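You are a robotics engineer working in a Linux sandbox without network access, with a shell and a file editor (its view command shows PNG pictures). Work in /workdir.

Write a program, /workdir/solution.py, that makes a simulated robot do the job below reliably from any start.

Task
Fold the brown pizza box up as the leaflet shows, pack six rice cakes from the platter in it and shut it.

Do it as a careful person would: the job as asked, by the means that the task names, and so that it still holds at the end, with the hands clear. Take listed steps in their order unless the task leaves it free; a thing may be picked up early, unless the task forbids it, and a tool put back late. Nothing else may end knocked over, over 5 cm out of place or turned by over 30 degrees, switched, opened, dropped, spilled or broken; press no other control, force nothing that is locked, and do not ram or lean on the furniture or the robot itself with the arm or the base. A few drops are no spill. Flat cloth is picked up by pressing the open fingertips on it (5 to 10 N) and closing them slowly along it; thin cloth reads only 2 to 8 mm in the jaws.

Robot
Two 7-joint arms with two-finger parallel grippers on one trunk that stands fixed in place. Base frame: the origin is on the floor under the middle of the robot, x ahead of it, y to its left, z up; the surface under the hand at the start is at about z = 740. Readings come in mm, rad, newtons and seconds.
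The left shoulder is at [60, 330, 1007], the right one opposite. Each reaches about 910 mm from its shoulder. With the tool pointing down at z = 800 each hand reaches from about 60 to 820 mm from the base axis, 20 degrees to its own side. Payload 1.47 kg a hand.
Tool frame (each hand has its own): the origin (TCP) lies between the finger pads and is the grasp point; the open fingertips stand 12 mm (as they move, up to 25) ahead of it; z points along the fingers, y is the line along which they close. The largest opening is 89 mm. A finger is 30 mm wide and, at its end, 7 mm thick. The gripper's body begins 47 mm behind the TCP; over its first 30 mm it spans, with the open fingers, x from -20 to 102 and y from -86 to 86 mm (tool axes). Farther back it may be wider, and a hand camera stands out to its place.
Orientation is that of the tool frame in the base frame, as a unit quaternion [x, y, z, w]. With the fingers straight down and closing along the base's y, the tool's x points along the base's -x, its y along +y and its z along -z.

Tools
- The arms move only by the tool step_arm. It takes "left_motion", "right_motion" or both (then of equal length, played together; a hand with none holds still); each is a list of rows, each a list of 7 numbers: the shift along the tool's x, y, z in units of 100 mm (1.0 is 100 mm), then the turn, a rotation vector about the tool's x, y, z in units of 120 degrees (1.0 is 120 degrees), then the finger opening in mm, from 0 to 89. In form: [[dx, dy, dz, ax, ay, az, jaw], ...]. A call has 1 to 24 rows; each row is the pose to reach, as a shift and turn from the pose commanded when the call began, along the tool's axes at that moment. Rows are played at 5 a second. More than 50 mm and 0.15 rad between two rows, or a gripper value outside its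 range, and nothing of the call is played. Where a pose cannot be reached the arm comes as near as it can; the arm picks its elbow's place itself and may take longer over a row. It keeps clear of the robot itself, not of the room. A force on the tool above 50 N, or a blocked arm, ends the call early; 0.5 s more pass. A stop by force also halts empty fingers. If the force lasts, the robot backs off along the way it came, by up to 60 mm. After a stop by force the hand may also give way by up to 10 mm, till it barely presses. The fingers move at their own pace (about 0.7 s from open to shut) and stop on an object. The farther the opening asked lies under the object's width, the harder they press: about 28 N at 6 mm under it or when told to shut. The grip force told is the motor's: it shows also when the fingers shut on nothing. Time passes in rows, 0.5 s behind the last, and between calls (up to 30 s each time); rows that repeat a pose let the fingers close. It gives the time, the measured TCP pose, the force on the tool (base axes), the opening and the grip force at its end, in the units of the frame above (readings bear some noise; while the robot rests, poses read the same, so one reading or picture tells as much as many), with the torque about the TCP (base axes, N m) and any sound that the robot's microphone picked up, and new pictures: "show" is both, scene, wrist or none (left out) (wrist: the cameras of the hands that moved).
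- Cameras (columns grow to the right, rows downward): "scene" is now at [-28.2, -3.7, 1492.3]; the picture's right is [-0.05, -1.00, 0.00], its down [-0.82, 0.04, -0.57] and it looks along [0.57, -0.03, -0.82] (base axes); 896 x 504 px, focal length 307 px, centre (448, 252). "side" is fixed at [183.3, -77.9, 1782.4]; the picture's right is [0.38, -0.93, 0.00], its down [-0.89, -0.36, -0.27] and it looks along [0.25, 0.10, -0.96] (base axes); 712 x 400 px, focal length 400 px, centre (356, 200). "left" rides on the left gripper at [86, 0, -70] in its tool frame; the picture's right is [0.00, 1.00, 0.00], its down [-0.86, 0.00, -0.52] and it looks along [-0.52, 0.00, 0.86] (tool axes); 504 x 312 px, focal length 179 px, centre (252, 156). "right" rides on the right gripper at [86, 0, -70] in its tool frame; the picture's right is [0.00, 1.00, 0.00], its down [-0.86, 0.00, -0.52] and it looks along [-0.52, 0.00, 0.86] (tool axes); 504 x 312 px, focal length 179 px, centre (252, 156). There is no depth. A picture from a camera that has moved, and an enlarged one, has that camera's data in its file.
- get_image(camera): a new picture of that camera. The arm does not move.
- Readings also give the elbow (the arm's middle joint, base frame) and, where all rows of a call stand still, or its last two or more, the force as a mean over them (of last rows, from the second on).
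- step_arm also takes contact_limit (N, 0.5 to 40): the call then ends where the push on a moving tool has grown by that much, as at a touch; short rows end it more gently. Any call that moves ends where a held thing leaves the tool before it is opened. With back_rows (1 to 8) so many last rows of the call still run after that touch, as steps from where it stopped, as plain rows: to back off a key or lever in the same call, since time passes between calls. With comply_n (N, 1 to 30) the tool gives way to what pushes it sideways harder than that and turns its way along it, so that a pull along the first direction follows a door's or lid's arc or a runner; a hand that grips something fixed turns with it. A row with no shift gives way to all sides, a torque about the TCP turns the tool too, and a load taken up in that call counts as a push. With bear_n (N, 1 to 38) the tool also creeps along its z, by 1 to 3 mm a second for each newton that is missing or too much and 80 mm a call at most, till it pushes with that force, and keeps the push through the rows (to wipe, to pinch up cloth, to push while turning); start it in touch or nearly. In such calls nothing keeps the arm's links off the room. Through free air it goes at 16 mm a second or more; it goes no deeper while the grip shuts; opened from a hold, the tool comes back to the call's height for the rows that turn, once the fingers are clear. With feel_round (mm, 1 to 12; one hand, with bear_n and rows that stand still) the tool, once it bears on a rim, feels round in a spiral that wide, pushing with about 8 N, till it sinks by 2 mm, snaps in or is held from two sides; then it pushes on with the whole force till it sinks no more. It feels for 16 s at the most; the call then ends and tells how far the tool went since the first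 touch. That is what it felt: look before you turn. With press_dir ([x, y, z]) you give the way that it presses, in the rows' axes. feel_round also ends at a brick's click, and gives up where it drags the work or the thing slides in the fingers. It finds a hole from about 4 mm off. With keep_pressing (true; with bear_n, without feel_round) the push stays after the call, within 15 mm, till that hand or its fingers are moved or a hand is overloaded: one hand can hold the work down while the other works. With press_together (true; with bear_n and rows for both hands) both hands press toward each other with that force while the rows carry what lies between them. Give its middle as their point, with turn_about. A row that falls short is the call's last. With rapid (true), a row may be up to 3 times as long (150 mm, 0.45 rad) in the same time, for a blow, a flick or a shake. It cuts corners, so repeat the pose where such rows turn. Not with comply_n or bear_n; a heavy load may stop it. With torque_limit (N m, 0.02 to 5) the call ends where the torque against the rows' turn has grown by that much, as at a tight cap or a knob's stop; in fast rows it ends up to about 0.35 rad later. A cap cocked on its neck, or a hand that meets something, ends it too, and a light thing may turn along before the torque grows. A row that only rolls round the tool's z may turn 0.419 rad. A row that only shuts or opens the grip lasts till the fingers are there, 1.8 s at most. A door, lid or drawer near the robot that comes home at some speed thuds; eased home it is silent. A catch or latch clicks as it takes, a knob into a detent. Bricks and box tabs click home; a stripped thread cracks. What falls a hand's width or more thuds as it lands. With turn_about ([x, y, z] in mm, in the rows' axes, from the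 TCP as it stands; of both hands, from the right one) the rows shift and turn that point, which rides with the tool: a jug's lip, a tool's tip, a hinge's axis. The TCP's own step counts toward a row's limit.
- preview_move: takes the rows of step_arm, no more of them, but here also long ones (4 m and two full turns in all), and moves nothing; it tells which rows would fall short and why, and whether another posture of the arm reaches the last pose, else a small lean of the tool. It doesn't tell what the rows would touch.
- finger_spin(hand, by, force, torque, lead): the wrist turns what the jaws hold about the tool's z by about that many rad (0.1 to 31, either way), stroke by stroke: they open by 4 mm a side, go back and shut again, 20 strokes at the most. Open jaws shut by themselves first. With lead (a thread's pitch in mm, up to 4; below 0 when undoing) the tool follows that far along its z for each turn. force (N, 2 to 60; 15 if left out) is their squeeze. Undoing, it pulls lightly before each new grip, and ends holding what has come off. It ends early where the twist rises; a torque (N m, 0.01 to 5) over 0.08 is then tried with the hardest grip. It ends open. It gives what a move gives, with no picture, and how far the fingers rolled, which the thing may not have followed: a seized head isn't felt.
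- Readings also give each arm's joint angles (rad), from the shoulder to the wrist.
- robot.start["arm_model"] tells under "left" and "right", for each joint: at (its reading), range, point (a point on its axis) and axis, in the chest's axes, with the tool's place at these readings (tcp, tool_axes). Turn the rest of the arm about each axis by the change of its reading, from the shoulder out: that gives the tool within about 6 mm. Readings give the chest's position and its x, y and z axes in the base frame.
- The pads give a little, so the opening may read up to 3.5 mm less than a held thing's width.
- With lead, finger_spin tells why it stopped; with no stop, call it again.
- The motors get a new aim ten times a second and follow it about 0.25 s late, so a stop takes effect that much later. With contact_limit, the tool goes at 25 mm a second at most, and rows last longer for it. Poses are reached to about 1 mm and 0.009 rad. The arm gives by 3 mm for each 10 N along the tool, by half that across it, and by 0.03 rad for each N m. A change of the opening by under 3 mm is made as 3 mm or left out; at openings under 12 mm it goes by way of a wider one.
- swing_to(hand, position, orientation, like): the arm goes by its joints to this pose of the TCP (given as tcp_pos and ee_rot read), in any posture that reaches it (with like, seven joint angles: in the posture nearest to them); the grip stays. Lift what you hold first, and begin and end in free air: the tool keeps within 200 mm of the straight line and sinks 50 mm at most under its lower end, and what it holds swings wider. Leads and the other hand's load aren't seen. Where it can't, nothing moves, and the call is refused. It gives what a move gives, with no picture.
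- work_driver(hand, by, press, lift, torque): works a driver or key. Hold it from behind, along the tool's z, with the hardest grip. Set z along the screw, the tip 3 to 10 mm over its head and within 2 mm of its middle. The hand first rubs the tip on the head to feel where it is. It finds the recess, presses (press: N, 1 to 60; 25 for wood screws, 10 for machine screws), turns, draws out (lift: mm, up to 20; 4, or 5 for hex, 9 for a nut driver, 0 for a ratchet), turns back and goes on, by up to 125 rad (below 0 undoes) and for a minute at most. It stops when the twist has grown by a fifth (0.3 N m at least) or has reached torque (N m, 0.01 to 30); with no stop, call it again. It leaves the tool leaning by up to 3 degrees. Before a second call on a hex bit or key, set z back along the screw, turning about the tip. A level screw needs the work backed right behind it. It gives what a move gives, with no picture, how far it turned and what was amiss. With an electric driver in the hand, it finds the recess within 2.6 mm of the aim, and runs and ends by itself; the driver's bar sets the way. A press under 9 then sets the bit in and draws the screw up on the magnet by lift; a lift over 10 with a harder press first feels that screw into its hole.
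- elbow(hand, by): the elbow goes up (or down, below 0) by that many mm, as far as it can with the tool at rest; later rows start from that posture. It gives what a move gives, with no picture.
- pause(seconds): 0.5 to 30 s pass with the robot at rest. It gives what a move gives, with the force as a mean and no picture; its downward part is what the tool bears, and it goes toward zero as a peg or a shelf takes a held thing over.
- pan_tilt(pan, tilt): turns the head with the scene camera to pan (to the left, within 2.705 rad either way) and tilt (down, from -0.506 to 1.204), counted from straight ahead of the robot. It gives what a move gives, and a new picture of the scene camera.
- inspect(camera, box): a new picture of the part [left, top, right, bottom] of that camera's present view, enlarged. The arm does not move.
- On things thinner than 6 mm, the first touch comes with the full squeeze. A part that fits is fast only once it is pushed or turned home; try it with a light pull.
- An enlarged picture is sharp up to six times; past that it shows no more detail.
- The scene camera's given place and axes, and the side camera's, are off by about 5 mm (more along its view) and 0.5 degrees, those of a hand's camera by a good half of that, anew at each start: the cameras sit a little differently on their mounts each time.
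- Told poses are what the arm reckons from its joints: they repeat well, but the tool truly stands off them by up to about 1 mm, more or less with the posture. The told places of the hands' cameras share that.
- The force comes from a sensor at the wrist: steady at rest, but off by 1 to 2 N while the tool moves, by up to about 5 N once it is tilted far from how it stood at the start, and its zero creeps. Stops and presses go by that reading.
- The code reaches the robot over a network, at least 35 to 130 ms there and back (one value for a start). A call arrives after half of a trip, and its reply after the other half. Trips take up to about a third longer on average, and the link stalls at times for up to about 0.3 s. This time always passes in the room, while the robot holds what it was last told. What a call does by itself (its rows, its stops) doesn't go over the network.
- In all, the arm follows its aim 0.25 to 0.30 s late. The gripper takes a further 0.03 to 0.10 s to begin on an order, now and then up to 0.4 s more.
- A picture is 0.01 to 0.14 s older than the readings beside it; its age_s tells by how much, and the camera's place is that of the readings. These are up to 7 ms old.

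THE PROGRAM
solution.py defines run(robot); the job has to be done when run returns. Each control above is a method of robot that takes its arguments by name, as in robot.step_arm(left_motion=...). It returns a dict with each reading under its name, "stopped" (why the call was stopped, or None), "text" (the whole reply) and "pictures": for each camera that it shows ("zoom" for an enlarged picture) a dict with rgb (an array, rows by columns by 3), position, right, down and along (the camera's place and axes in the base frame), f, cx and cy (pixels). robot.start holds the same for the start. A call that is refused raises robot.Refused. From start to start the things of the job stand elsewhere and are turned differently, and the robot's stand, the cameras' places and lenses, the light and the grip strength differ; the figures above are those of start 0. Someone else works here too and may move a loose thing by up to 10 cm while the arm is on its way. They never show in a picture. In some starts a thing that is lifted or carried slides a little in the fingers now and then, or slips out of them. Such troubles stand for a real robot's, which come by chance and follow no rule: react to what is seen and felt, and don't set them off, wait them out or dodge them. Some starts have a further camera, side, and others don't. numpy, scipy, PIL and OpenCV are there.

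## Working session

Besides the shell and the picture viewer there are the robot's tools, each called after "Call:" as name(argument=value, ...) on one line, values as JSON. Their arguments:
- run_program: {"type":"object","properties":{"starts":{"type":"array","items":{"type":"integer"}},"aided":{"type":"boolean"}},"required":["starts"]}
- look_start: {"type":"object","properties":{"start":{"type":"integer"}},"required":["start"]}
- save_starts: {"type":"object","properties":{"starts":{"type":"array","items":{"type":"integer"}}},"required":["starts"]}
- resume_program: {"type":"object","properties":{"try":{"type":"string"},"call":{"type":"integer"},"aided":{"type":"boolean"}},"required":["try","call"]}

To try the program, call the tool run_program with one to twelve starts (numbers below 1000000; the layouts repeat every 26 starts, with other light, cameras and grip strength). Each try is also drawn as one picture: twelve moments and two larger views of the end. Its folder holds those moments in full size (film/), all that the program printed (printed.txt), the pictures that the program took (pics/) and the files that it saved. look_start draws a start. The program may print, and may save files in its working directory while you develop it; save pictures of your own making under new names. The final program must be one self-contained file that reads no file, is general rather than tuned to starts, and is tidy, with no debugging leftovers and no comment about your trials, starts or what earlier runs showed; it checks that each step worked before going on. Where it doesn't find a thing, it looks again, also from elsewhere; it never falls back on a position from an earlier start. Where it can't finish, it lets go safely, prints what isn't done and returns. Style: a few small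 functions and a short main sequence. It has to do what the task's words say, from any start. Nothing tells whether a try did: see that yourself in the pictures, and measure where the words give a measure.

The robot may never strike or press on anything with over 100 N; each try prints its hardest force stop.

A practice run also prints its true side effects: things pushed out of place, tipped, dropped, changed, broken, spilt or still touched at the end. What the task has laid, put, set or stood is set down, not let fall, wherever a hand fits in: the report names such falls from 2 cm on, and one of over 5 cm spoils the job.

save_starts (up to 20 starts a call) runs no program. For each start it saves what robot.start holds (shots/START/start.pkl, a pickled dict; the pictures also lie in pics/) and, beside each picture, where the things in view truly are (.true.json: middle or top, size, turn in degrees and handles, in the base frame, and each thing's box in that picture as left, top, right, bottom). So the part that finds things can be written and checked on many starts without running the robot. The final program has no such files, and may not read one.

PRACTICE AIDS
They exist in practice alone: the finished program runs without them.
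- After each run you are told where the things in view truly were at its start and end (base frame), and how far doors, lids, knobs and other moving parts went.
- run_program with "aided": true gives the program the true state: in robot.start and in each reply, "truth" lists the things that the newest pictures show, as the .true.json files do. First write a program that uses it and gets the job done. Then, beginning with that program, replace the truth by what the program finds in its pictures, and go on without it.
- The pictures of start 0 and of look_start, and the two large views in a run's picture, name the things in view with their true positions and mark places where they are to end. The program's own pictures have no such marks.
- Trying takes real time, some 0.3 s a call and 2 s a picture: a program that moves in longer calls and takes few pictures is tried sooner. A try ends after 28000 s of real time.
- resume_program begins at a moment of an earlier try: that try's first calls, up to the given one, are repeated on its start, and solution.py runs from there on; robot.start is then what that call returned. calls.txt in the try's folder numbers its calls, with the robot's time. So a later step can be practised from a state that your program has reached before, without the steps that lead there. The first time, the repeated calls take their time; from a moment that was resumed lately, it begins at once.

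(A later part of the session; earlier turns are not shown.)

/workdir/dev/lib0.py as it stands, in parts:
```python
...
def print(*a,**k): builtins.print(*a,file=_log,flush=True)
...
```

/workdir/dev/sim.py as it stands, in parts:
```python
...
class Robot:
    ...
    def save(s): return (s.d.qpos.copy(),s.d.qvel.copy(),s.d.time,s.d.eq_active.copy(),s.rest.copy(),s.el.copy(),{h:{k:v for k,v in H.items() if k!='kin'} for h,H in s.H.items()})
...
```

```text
truly, parts that move: brown pizza box left side turns from 90 (shut) to 0 (open) degrees: 0 at the start, 0 to 146.3 on the way, 88.9 at the end; brown pizza box left front ear turns from 90 (shut) to 0 (open) degrees: -0 at the start, -27.9 to 169.6 on the way, 89.6 at the end; brown pizza box left back ear turns from 90 (shut) to 0 (open) degrees: 0 at the start, -27.9 to 170.2 on the way, 88.7 at the end; brown pizza box front wall turns from 90 (shut) to 0 (open) degrees: -0 at the start, -0 to 90.6 on the way, 89.5 at the end; brown pizza box back wall turns from 90 (shut) to 0 (open) degrees: -0 at the start, -0 to 90.5 on the way, 87.5 at the end; brown pizza box wall top turns from 90 (shut) to 0 (open) degrees: -0 at the start, -0 to 98.1 on the way, 85.2 at the end; brown pizza box inner wall turns from 90 (shut) to 0 (open) degrees: 0 at the start, 0 to 107.2 on the way, 95.3 at the end; brown pizza box lid turns from 90 (shut) to 0 (open) degrees: 0 at the start, -2.3 to 92.5 on the way, 92.4 at the end

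start 501: the program ran to its end; ended at 727 s after 446 calls; force stops 0; side effects: none; picture: runs/051_start501/film.png
truly, at the start (base frame, mm): brown pizza box middle [500.0, 116.0, 741.0], turned 0.0 degrees; rice cake middle [425.0, -168.0, 758.0], turned -87.0 degrees; brown pizza box inside top [500.0, 118.0, 743.0], turned 0.0 degrees; rice cake middle [575.0, -168.0, 758.0], turned -89.0 degrees; rice cake middle [500.0, -168.0, 758.0], turned -94.0 degrees; rice cake middle [575.0, -242.0, 758.0], turned -89.0 degrees; rice cake middle [425.0, -242.0, 758.0], turned -87.0 degrees; rice cake middle [500.0, -242.0, 758.0], turned -94.0 degrees; platter middle [500.0, -205.0, 746.0], turned -90.0 degrees; brown pizza box left side middle [388.0, 116.0, 741.0], turned to 0.0 degrees (shut 90.0, open 0.0); brown pizza box back wall middle [500.0, 233.0, 741.0], turned to -0.0 degrees (shut 90.0, open 0.0); brown pizza box left back ear middle [389.0, 233.0, 741.0], turned to 0.0 degrees (shut 90.0, open 0.0); brown pizza box front wall middle [500.0, 0.0, 741.0], turned to -0.0 degrees (shut 90.0, open 0.0); brown pizza box left front ear middle [388.0, -1.0, 741.0], turned to -0.0 degrees (shut 90.0, open 0.0); brown pizza box wall top middle [500.0, -29.0, 741.0], turned to -0.0 degrees (shut 90.0, open 0.0); brown pizza box right side middle [612.0, 116.0, 741.0], turned to 0.0 degrees (shut 90.0, open 0.0)
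truly, at the end (base frame, mm): brown pizza box middle [402.0, -10.0, 741.0], turned 0.0 degrees; rice cake middle [352.0, 27.0, 757.0], turned -90.0 degrees; brown pizza box inside top [402.0, -8.0, 743.0], turned 0.0 degrees; rice cake middle [352.0, -42.0, 757.0], turned -89.0 degrees; rice cake middle [401.0, 28.0, 757.0], turned -89.0 degrees; rice cake middle [402.0, -41.0, 757.0], turned -89.0 degrees; rice cake middle [451.0, 28.0, 757.0], turned -89.0 degrees; rice cake middle [451.0, -41.0, 757.0], turned -89.0 degrees; brown pizza box wall top middle [402.0, -98.0, 792.0], turned to 88.3 degrees (shut 90.0, open 0.0); brown pizza box lid flap middle [402.0, -92.0, 771.0], turned to 88.5 degrees (shut 90.0, open 0.0); brown pizza box front wall middle [402.0, -102.0, 767.0], turned to 89.5 degrees (shut 90.0, open 0.0); brown pizza box inner wall middle [402.0, -95.0, 767.0], turned to 92.2 degrees (shut 90.0, open 0.0); brown pizza box right front ear middle [460.0, -98.0, 767.0], turned to 89.6 degrees (shut 90.0, open 0.0); brown pizza box left front ear middle [345.0, -99.0, 767.0], turned to 89.6 degrees (shut 90.0, open 0.0); brown pizza box lid middle [402.0, -5.0, 791.0], turned to 90.3 degrees (shut 90.0, open 0.0); brown pizza box right lid wing middle [482.0, -7.0, 772.0], turned to 93.5 degrees (shut 90.0, open 0.0)
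truly, parts that move: brown pizza box left side turns from 90 (shut) to 0 (open) degrees: 0 at the start, 0 to 147 on the way, 88.9 at the end; brown pizza box back wall turns from 90 (shut) to 0 (open) degrees: -0 at the start, -0.2 to 90.5 on the way, 89.8 at the end; brown pizza box left back ear turns from 90 (shut) to 0 (open) degrees: 0 at the start, -28.9 to 170.5 on the way, 89.1 at the end; brown pizza box front wall turns from 90 (shut) to 0 (open) degrees: -0 at the start, -0 to 90.6 on the way, 89.5 at the end; brown pizza box left front ear turns from 90 (shut) to 0 (open) degrees: -0 at the start, -29 to 169.1 on the way, 89.6 at the end; brown pizza box wall top turns from 90 (shut) to 0 (open) degrees: -0 at the start, -0 to 98.2 on the way, 88.3 at the end; brown pizza box right side turns from 90 (shut) to 0 (open) degrees: 0 at the start, 0 to 146.7 on the way, 88.9 at the end; brown pizza box lid turns from 90 (shut) to 0 (open) degrees: 0 at the start, -2.1 to 90.3 on the way, 90.3 at the end

start 502: the program ran to its end; ended at 644 s after 403 calls; force stops 0; side effects: none; picture: runs/051_start502/film.png
truly, at the start (base frame, mm): brown pizza box middle [600.0, 116.0, 741.0], turned 0.0 degrees; rice cake middle [525.0, -168.0, 758.0], turned -87.0 degrees; brown pizza box inside top [600.0, 118.0, 743.0], turned 0.0 degrees; rice cake middle [600.0, -242.0, 758.0], turned -94.0 degrees; rice cake middle [525.0, -242.0, 758.0], turned -87.0 degrees; rice cake middle [675.0, -242.0, 758.0], turned -89.0 degrees; rice cake middle [675.0, -168.0, 758.0], turned -89.0 degrees; rice cake middle [600.0, -168.0, 758.0], turned -94.0 degrees; brown pizza box left side middle [488.0, 116.0, 741.0], turned to 0.0 degrees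 (shut 90.0, open 0.0); brown pizza box left back ear middle [489.0, 233.0, 741.0], turned to 0.0 degrees (shut 90.0, open 0.0); brown pizza box left front ear middle [488.0, -1.0, 741.0], turned to -0.0 degrees (shut 90.0, open 0.0); platter middle [600.0, -205.0, 746.0], turned -90.0 degrees; brown pizza box back wall middle [600.0, 233.0, 741.0], turned to -0.0 degrees (shut 90.0, open 0.0); brown pizza box front wall middle [600.0, 0.0, 741.0], turned to -0.0 degrees (shut 90.0, open 0.0); brown pizza box left lid wing middle [498.0, 348.0, 741.0], turned to 0.0 degrees (shut 90.0, open 0.0); brown pizza box wall top middle [600.0, -29.0, 741.0], turned to -0.0 degrees (shut 90.0, open 0.0)
truly, at the end (base frame, mm): brown pizza box middle [501.0, -3.0, 741.0], turned 0.0 degrees; rice cake middle [451.0, 36.0, 757.0], turned -89.0 degrees; brown pizza box inside top [501.0, -2.0, 743.0], turned 0.0 degrees; rice cake middle [451.0, -34.0, 757.0], turned -89.0 degrees; rice cake middle [500.0, 36.0, 757.0], turned -89.0 degrees; rice cake middle [500.0, -33.0, 757.0], turned -89.0 degrees; rice cake middle [548.0, 37.0, 757.0], turned -89.0 degrees; rice cake middle [549.0, -34.0, 757.0], turned -90.0 degrees; brown pizza box wall top middle [502.0, -92.0, 792.0], turned to 84.1 degrees (shut 90.0, open 0.0); brown pizza box lid flap middle [502.0, -84.0, 771.0], turned to 85.9 degrees (shut 90.0, open 0.0); brown pizza box front wall middle [502.0, -95.0, 767.0], turned to 89.5 degrees (shut 90.0, open 0.0); brown pizza box inner wall middle [502.0, -89.0, 768.0], turned to 96.3 degrees (shut 90.0, open 0.0); brown pizza box right front ear middle [559.0, -91.0, 767.0], turned to 89.6 degrees (shut 90.0, open 0.0); brown pizza box left front ear middle [444.0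, -92.0, 767.0], turned to 89.6 degrees (shut 90.0, open 0.0); brown pizza box lid middle [501.0, 4.0, 792.0], turned to 92.4 degrees (shut 90.0, open 0.0); brown pizza box right lid wing middle [583.0, 1.0, 772.0], turned to 91.8 degrees (shut 90.0, open 0.0)
truly, parts that move: brown pizza box left side turns from 90 (shut) to 0 (open) degrees: 0 at the start, 0 to 146.5 on the way, 88.9 at the end; brown pizza box left back ear turns from 90 (shut) to 0 (open) degrees: 0 at the start, -27.9 to 171.9 on the way, 92.3 at the end; brown pizza box left front ear turns from 90 (shut) to 0 (open) degrees: -0 at the start, -27.9 to 169.8 on the way, 89.6 at the end; brown pizza box back wall turns from 90 (shut) to 0 (open) degrees: -0 at the start, -0.1 to 90.5 on the way, 87.5 at the end; brown pizza box front wall turns from 90 (shut) to 0 (open) degrees: -0 at the start, -0 to 90.7 on the way, 89.5 at the end; brown pizza box left lid wing turns from 90 (shut) to 0 (open) degrees: 0 at the start, 0 to 171.2 on the way, 93.7 at the end; brown pizza box wall top turns from 90 (shut) to 0 (open) degrees: -0 at the start, -0 to 98.3 on the way, 84.1 at the end; brown pizza box lid turns from 90 (shut) to 0 (open) degrees: 0 at the start, -1.9 to 92.4 on the way, 92.4 at the end

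start 503: the program ran to its end; ended at 715 s after 445 calls; force stops 0; side effects: none; picture: runs/051_start503/film.png
truly, at the start (base frame, mm): brown pizza box middle [500.0, 116.0, 741.0], turned 0.0 degrees; rice cake middle [500.0, -242.0, 758.0], turned -94.0 degrees; brown pizza box inside top [500.0, 118.0, 743.0], turned 0.0 degrees; rice cake middle [575.0, -168.0, 758.0], turned -89.0 degrees; rice cake middle [500.0, -168.0, 758.0], turned -94.0 degrees; rice cake middle [575.0, -242.0, 758.0], turned -89.0 degrees; rice cake middle [425.0, -168.0, 758.0], turned -87.0 degrees; rice cake middle [425.0, -242.0, 758.0], turned -87.0 degrees; brown pizza box left front ear middle [388.0, -1.0, 741.0], turned to -0.0 degrees (shut 90.0, open 0.0); brown pizza box left side middle [388.0, 116.0, 741.0], turned to 0.0 degrees (shut 90.0, open 0.0); brown pizza box front wall middle [500.0, 0.0, 741.0], turned to -0.0 degrees (shut 90.0, open 0.0); platter middle [500.0, -205.0, 746.0], turned -90.0 degrees; brown pizza box wall top middle [500.0, -29.0, 741.0], turned to -0.0 degrees (shut 90.0, open 0.0); brown pizza box inner wall middle [500.0, -57.0, 741.0], turned to 0.0 degrees (shut 90.0, open 0.0); brown pizza box left back ear middle [389.0, 233.0, 741.0], turned to 0.0 degrees (shut 90.0, open 0.0); brown pizza box back wall middle [500.0, 233.0, 741.0], turned to -0.0 degrees (shut 90.0, open 0.0)
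truly, at the end (base frame, mm): brown pizza box middle [401.0, -7.0, 741.0], turned 0.0 degrees; brown pizza box inside top [401.0, -5.0, 743.0], turned 0.0 degrees; rice cake middle [401.0, 31.0, 757.0], turned -90.0 degrees; rice cake middle [399.0, -38.0, 757.0], turned -90.0 degrees; rice cake middle [449.0, 31.0, 757.0], turned -90.0 degrees; rice cake middle [450.0, -38.0, 757.0], turned -90.0 degrees; brown pizza box wall top middle [401.0, -95.0, 792.0], turned to 88.1 degrees (shut 90.0, open 0.0); brown pizza box lid flap middle [401.0, -87.0, 771.0], turned to 85.8 degrees (shut 90.0, open 0.0); brown pizza box front wall middle [401.0, -99.0, 767.0], turned to 89.5 degrees (shut 90.0, open 0.0); brown pizza box inner wall middle [401.0, -92.0, 767.0], turned to 92.4 degrees (shut 90.0, open 0.0); brown pizza box right front ear middle [458.0, -95.0, 767.0], turned to 89.6 degrees (shut 90.0, open 0.0); brown pizza box left front ear middle [343.0, -95.0, 767.0], turned to 89.6 degrees (shut 90.0, open 0.0); brown pizza box lid middle [401.0, 0.0, 791.0], turned to 92.6 degrees (shut 90.0, open 0.0); brown pizza box right lid wing middle [482.0, -3.0, 772.0], turned to 93.2 degrees (shut 90.0, open 0.0); platter middle [500.0, -205.0, 746.0], turned -90.0 degrees; brown pizza box right side middle [488.0, -7.0, 767.0], turned to 89.3 degrees (shut 90.0, open 0.0)
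truly, parts that move: brown pizza box left front ear turns from 90 (shut) to 0 (open) degrees: -0 at the start, -27.9 to 171.6 on the way, 89.6 at the end; brown pizza box left side turns from 90 (shut) to 0 (open) degrees: 0 at the start, 0 to 146.7 on the way, 88.9 at the end; brown pizza box front wall turns from 90 (shut) to 0 (open) degrees: -0 at the start, -0 to 90.7 on the way, 89.5 at the end; brown pizza box wall top turns from 90 (shut) to 0 (open) degrees: -0 at the start, -0 to 98.3 on the way, 88.1 at the end; brown pizza box inner wall turns from 90 (shut) to 0 (open) degrees: 0 at the start, 0 to 107.1 on the way, 92.4 at the end; brown pizza box left back ear turns from 90 (shut) to 0 (open) degrees: 0 at the start, -27.9 to 171.1 on the way, 89.3 at the end; brown pizza box back wall turns from 90 (shut) to 0 (open) degrees: -0 at the start, -0.1 to 90.5 on the way, 87.5 at the end; brown pizza box lid turns from 90 (shut) to 0 (open) degrees: 0 at the start, -1.7 to 92.6 on the way, 92.6 at the end
```

```bash
cd /workdir; for d in runs/051_start*; do echo "$d: $(cat $d/printed.txt | tr '\n' '|' | cut -c1-300)"; done; cmp solution.py dev/final.py && cmp solution.py runs/051_start503/solution.py && cmp solution.py runs/050_start480/solution.py && echo same; python - <<'E'
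from PIL import Image, ImageDraw
import glob
ims=[]
for d in sorted(glob.glob('/workdir/runs/051_start*')):
    f=sorted(glob.glob(d+'/film/*.png'))[-1]
    im=Image.open(f).convert('RGB'); w,h=im.size
    im=im.crop((int(w*.28),int(h*.15),int(w*.78),int(h*.85))).resize((400,315)); ImageDraw.Draw(im).text((5,5),d[-3:],fill=(255,0,0)); ims.append(im)
W=Image.new('RGB',(1600,945))
for i,im in enumerate(ims): W.paste(im,(400*(i%4),315*(i//4)))
W.save('/workdir/dev/ends_051.png')
for s,n in (('503',8),('498',30)):
    fs=sorted(glob.glob(f'/workdir/runs/051_start{s}/pics/*_right.png'))[-n:]
    if s=='498': fs=fs[:25]
    c=4 if s=='503' else 5; w,h=(400,248) if s=='503' else (320,198)
    W=Image.new('RGB',(w*c,h*((len(fs)+c-1)//c)))
    for i,f in enumerate(fs):
        im=Image.open(f).convert('RGB').resize((w,h)); ImageDraw.Draw(im).text((5,5),f.split('/')[-1],fill=(255,0,0)); W.paste(im,(w*(i%c),h*(i//c)))
    W.save(f'/workdir/dev/pack_{s}.png')
E
```

```text
runs/051_start492: 
runs/051_start493: 
runs/051_start494: 
runs/051_start495: 
runs/051_start496: 
runs/051_start497: 
runs/051_start498: 
runs/051_start499: 
runs/051_start500: 
runs/051_start501: 
runs/051_start502: 
runs/051_start503: 
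same
```

View /workdir/dev/ends_051.png

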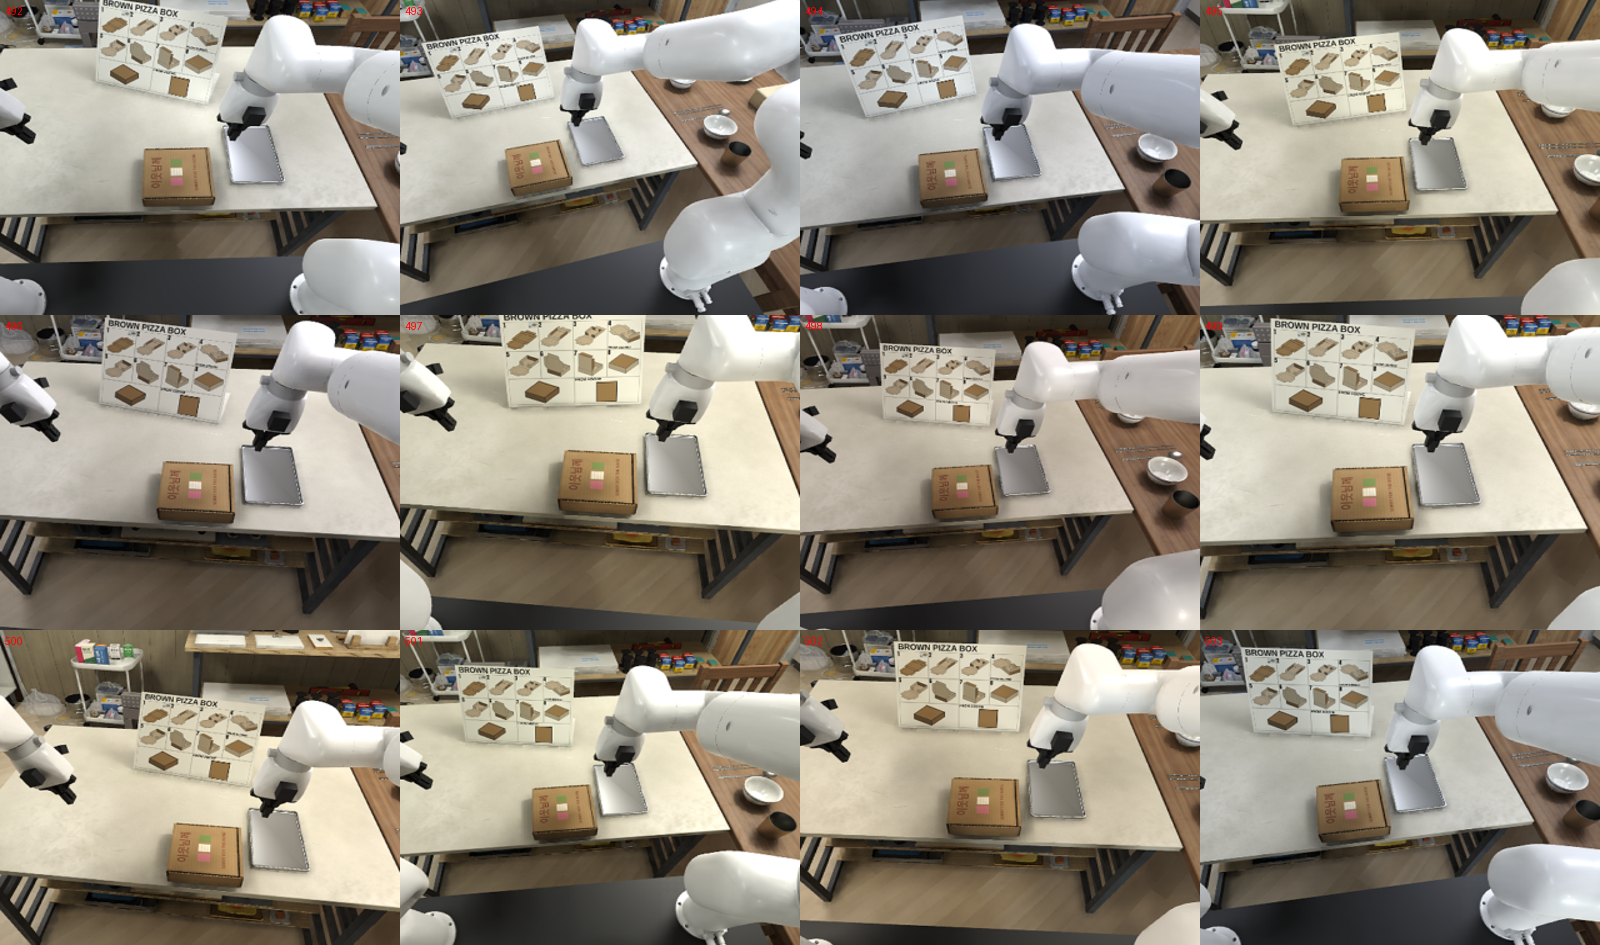

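View /workdir/dev/pack_503.png

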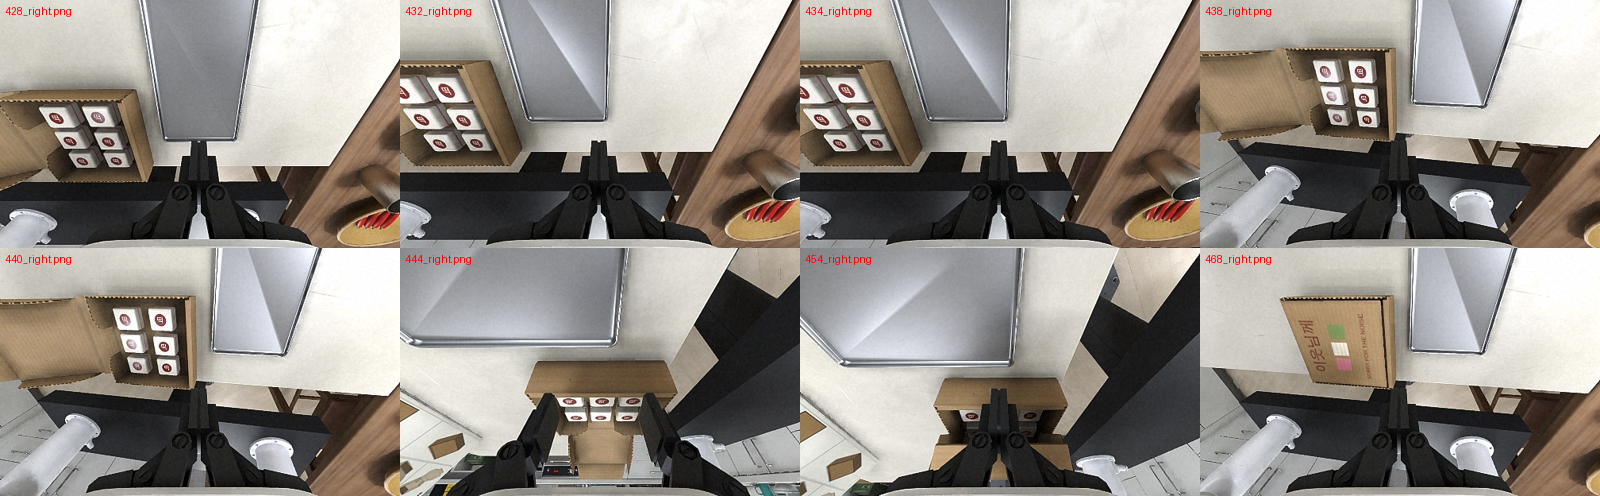

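View /workdir/dev/pack_498.png

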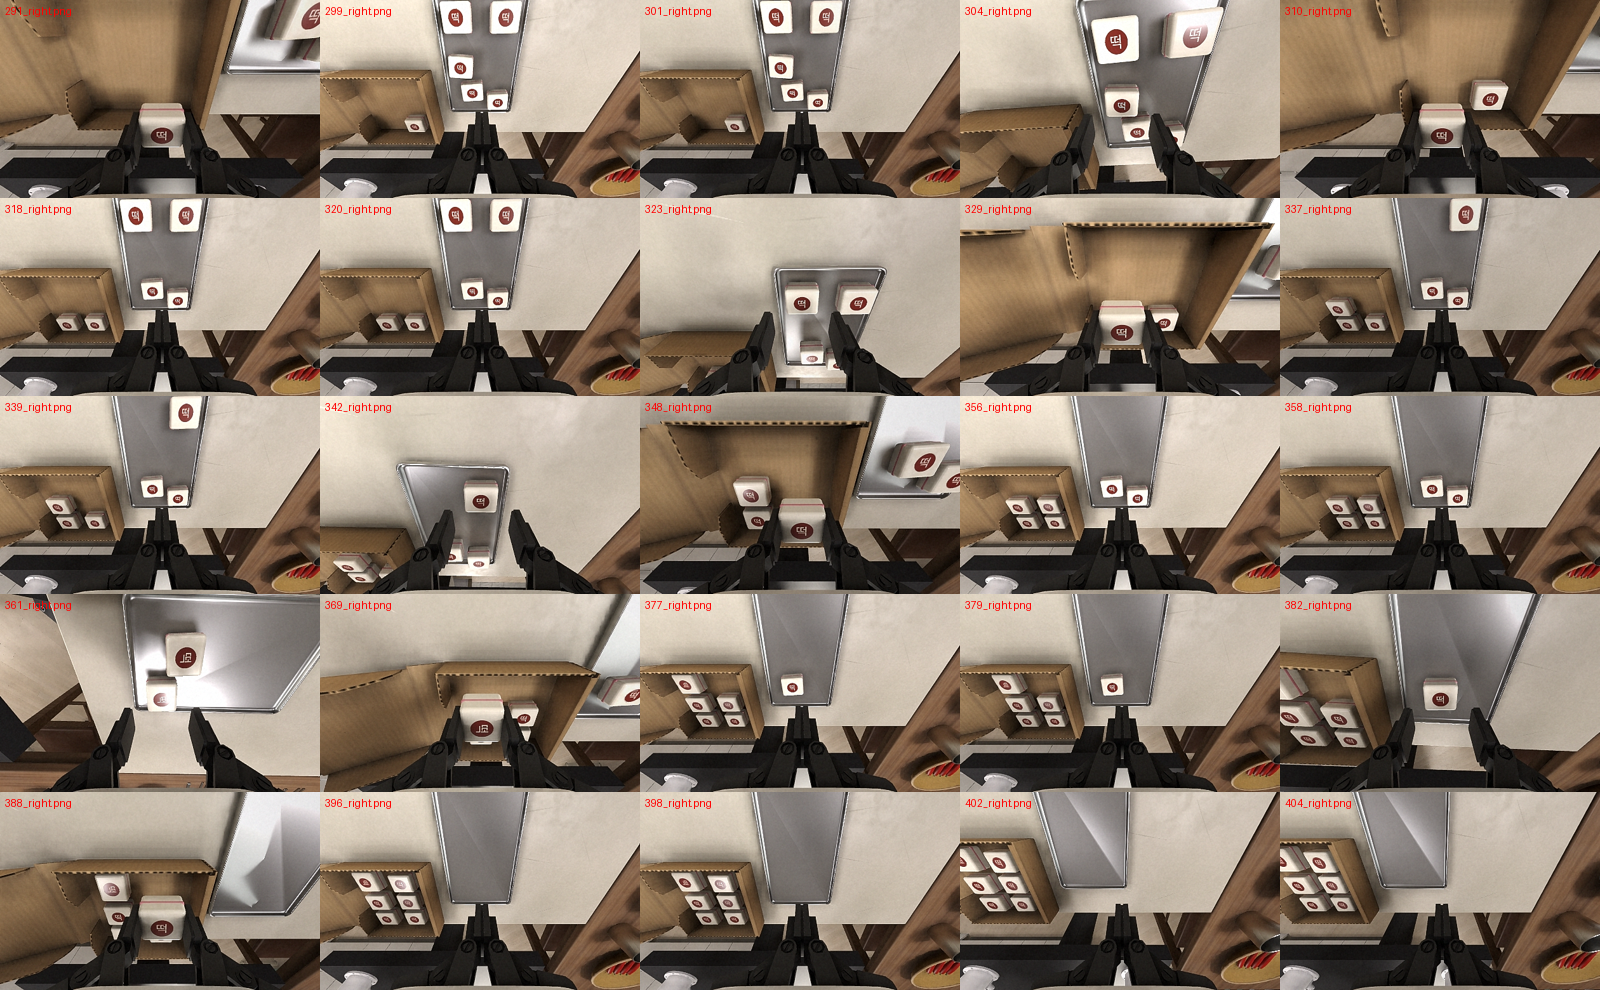

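```bash
cd /workdir; python - <<'E'
import glob
for d in sorted(glob.glob('runs/05[01]_start*')):
    L=[l.split() for l in open(d+'/calls.txt') if l[0].isdigit()]
    t=[float(l[1]) for l in L]; n=[l[3] for l in L]
    g=[i for i in range(1,len(L)) if n[i]=='pause' and 2.0<=t[i]-t[i-1]<3.4 and t[i]>t[-1]-290]
    print(d[-3:], len(L), 'closings', len(g), 'calls between', [b-a for a,b in zip(g,g[1:])])
from PIL import Image, ImageDraw
fs=[f for f in sorted(glob.glob('/workdir/runs/051_start498/pics/*_right.png')) if 268<=int(f.split('/')[-1][:3])<=299]
W=Image.new('RGB',(400*4,248*((len(fs)+3)//4)))
for i,f in enumerate(fs):
    im=Image.open(f).convert('RGB').resize((400,248)); ImageDraw.Draw(im).text((5,5),f.split('/')[-1],fill=(255,0,0)); W.paste(im,(400*(i%4),248*(i//4)))
W.save('/workdir/dev/pack_498b.png')
E
cd dev; python lint.py; grep -n -i "open(\|truth\|print(\|import " ../solution.py; tail -62 ../solution.py
```

```text
480 417 closings 8 calls between [19, 31, 19, 19, 2, 19, 47]
481 404 closings 7 calls between [19, 19, 21, 19, 19, 47]
482 403 closings 7 calls between [19, 19, 19, 19, 19, 47]
483 402 closings 7 calls between [19, 19, 19, 19, 19, 47]
484 456 closings 7 calls between [19, 19, 19, 19, 19, 47]
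485 422 closings 7 calls between [19, 19, 19, 19, 19, 47]
486 403 closings 7 calls between [19, 19, 19, 19, 19, 47]
487 401 closings 7 calls between [19, 19, 19, 19, 19, 47]
488 423 closings 7 calls between [19, 19, 19, 19, 19, 47]
489 445 closings 7 calls between [19, 19, 19, 19, 19, 47]
490 402 closings 7 calls between [19, 19, 19, 19, 19, 47]
491 446 closings 7 calls between [19, 19, 19, 19, 19, 47]
492 449 closings 7 calls between [19, 19, 19, 19, 19, 47]
493 433 closings 7 calls between [19, 21, 19, 19, 19, 47]
494 445 closings 7 calls between [19, 19, 19, 19, 19, 47]
495 402 closings 7 calls between [19, 19, 19, 19, 19, 47]
496 415 closings 9 calls between [19, 2, 12, 19, 19, 19, 19, 47]
497 406 closings 7 calls between [19, 19, 19, 19, 19, 47]
498 413 closings 8 calls between [19, 19, 19, 19, 2, 19, 47]
499 404 closings 7 calls between [19, 21, 19, 19, 19, 47]
500 403 closings 7 calls between [19, 19, 19, 19, 19, 47]
501 446 closings 7 calls between [19, 19, 19, 19, 19, 47]
502 403 closings 7 calls between [19, 19, 19, 19, 19, 47]
503 445 closings 7 calls between [19, 19, 19, 19, 19, 47]
unused run
long fit 23
long pack 21
unused arg __missing__ name
lines 1191 max 120 >120: 0 >130 0
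8:import re
9:from collections import namedtuple
10:from contextlib import suppress
12:import cv2
13:import numpy as np
14:from numpy.linalg import norm
15:from scipy.ndimage import gaussian_filter1d, map_coordinates
16:from scipy.optimize import least_squares
17:from scipy.spatial.distance import cdist
18:from scipy.spatial.transform import Rotation
1190:        print("Not done:", "; ".join(todo))
            empty = not rig.aim[hand].jaw and rig.pose(hand).jaw <= 1.5
            loose = opened(rig.aim[hand], 0 if empty else min(89, rig.pose(hand).jaw + 12))
            rig.go(hand, loose, drawn_back(loose, 50), step=25)
            hover(rig, box, hand)


def fold(action, *arguments, least, **angles):
    """A step that folds, and then sees whether the first panel named has come to `least` degrees."""
    def step(rig, box):
        try:
            action(rig, box, *arguments)
            look(rig, box, **angles)
        except Trouble:
            let_go(rig, box)
            look(rig, box, **angles)
        return box[next(iter(angles))] >= least
    return step


STEPS = {
    "find the box and the cakes": survey,
    "start the far side wall": fold(start_far_wall, least=7, far_wall=13),
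    "fold the near side wall": fold(fold_near_wall, least=76, near_wall=86, near_front_ear=-13, near_back_ear=-13),
    "fold the far side wall": fold(fold_far_wall, least=76, far_wall=86, far_front_ear=-13, far_back_ear=-13),
    "fold the far back ear": fold(fold_ear, "far_back_ear", least=80, far_back_ear=91),
    "fold the near back ear": fold(fold_ear, "near_back_ear", least=80, near_back_ear=92),
    "fold the far front ear": fold(fold_ear, "far_front_ear", least=80, far_front_ear=91),
    "fold the near front ear": fold(fold_ear, "near_front_ear", least=80, near_front_ear=92),
    "raise the front wall": fold(raise_front_wall, least=35, front_wall=44),
    "crease the front wall's top": fold(crease_wall_top, least=33, wall_top=47, front_wall=36),
    "roll the inner wall in": fold(roll_inner_wall, least=82, front_wall=90, wall_top=82, inner_wall=97),
    "seat its tabs": seat_tabs,
    "raise the back wall and the lid": fold(raise_lid, least=20, back_wall=28),
    "start the far wing": fold(start_far_wing, least=28, far_wing=43),
    "fold the far wing": fold(fold_far_wing, least=80, far_wing=94),
    "fold the near wing": fold(fold_near_wing, least=80, near_wing=94),
    "fold the flap": fold(fold_flap, least=35, flap=54),
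    "pack six rice cakes": pack,
    "shut the lid": fold(shut, least=87, lid=92, back_wall=88),
}


def attempt(rig, box, step):
    for _ in range(3):
        try:
            if step(rig, box):
                return True
        except (Trouble, rig.robot.Refused):
            let_go(rig, box)
            with suppress(Trouble):
                look(rig, box)
    return False


def run(robot):
    rig, box = Rig(robot), Box()
    todo = list(STEPS)
    while todo and attempt(rig, box, STEPS[todo[0]]):
        todo.pop(0)
    if todo:
        let_go(rig, box)
        print("Not done:", "; ".join(todo))
```

View /workdir/dev/pack_498b.png

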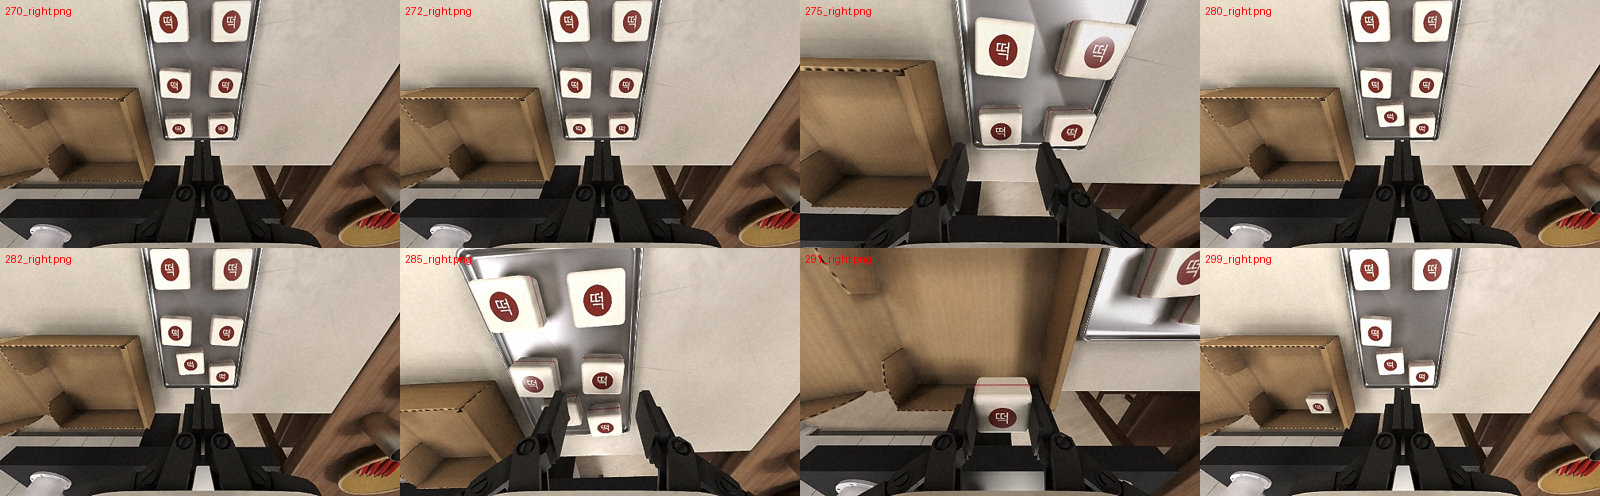

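```bash
cd /workdir; awk '$2>425 && $2<500' runs/051_start496/calls.txt | awk '{printf "%s:%s:%s ", $1,$2,substr($4,1,4)}' | fold -w 200; echo; python - <<'E'
import glob
from PIL import Image, ImageDraw
fs=sorted(glob.glob('/workdir/runs/051_start496/pics/*_right.png'))[-37:-21]
W=Image.new('RGB',(400*4,248*4))
for i,f in enumerate(fs):
    im=Image.open(f).convert('RGB').resize((400,248)); ImageDraw.Draw(im).text((5,5),f.split('/')[-1],fill=(255,0,0)); W.paste(im,(400*(i%4),248*(i//4)))
W.save('/workdir/dev/pack_496.png')
E
```

```text
237:426.3:step 238:427.9:step 239:427.9:get_ 240:428.0:get_ 241:428.0:get_ 242:432.9:step 243:433.0:get_ 244:433.1:get_ 245:433.1:get_ 246:437.2:get_ 247:437.2:get_ 248:438.8:step 249:438.8:get_ 250:4
41.5:step 251:443.1:step 252:445.7:paus 253:448.0:step 254:448.1:get_ 255:448.1:get_ 256:448.2:get_ 257:452.0:step 258:454.0:step 259:455.0:step 260:456.1:step 261:458.1:step 262:458.1:get_ 263:458.2:
get_ 264:458.2:get_ 265:461.2:get_ 266:461.2:get_ 267:462.7:step 268:462.8:get_ 269:465.5:step 270:466.9:step 271:469.4:paus 272:471.0:step 273:473.6:paus 274:475.1:step 275:476.2:step 276:476.4:get_ 
277:476.4:get_ 278:476.5:get_ 279:479.6:get_ 280:479.6:get_ 281:481.2:step 282:481.3:get_ 283:484.0:step 284:485.8:step 285:488.3:paus 286:490.7:step 287:490.8:get_ 288:490.8:get_ 289:490.9:get_ 290:4
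95.2:step 291:497.2:step 292:498.2:step 293:499.2:step 
```

View /workdir/dev/pack_496.png

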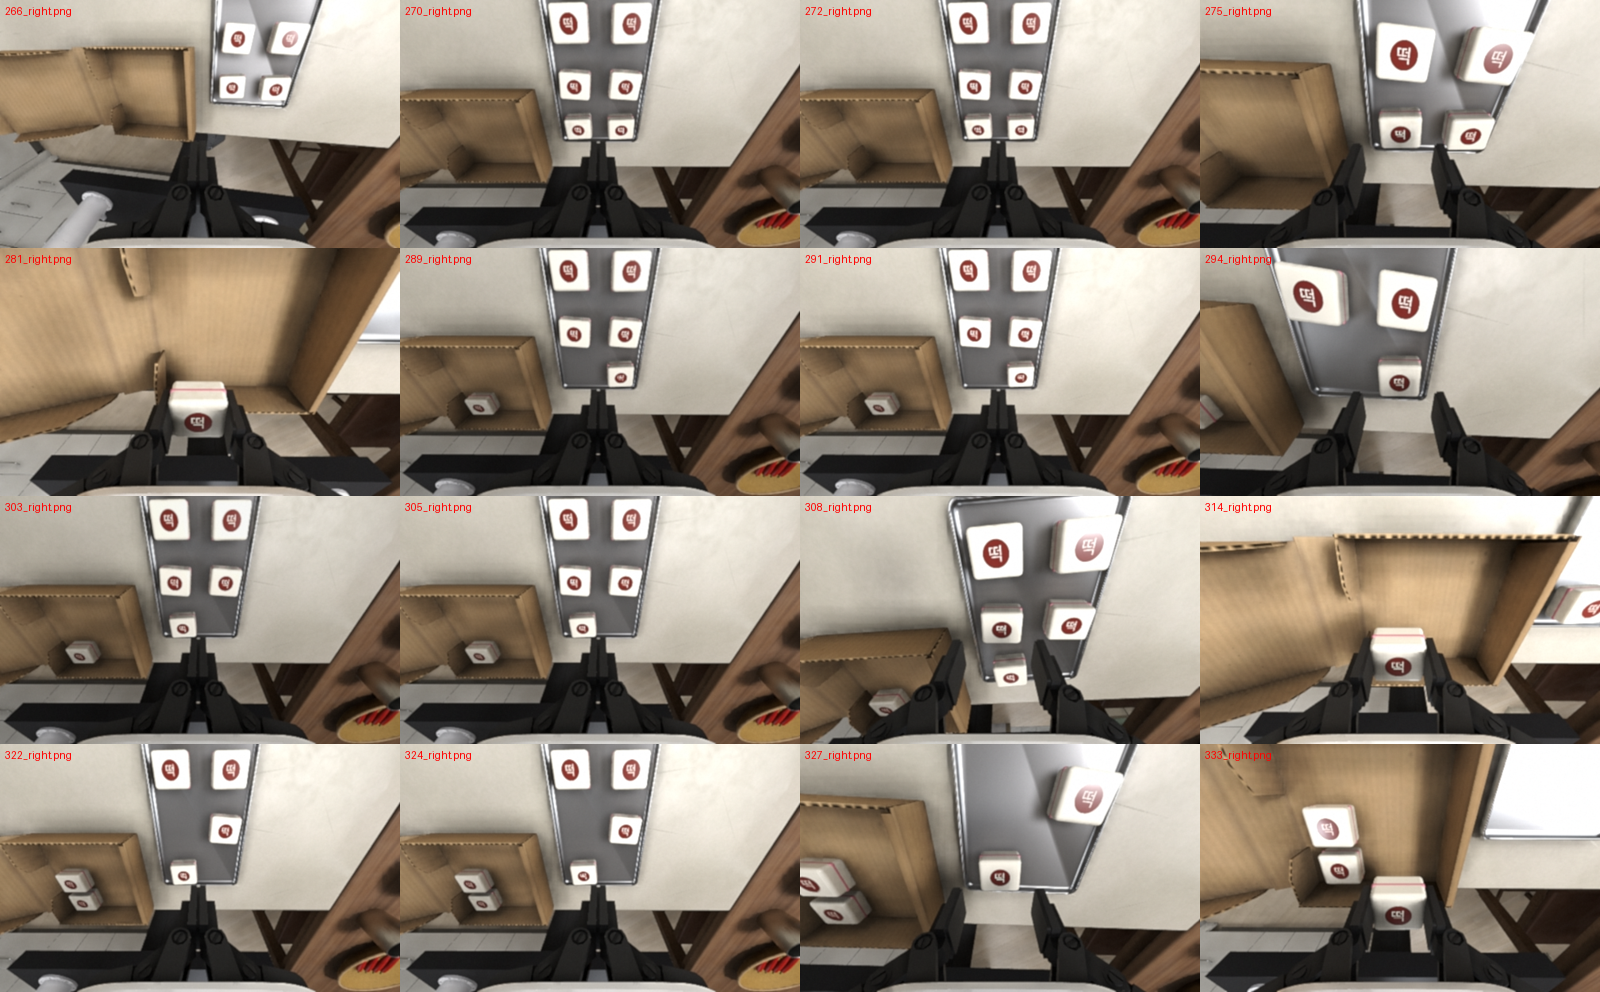

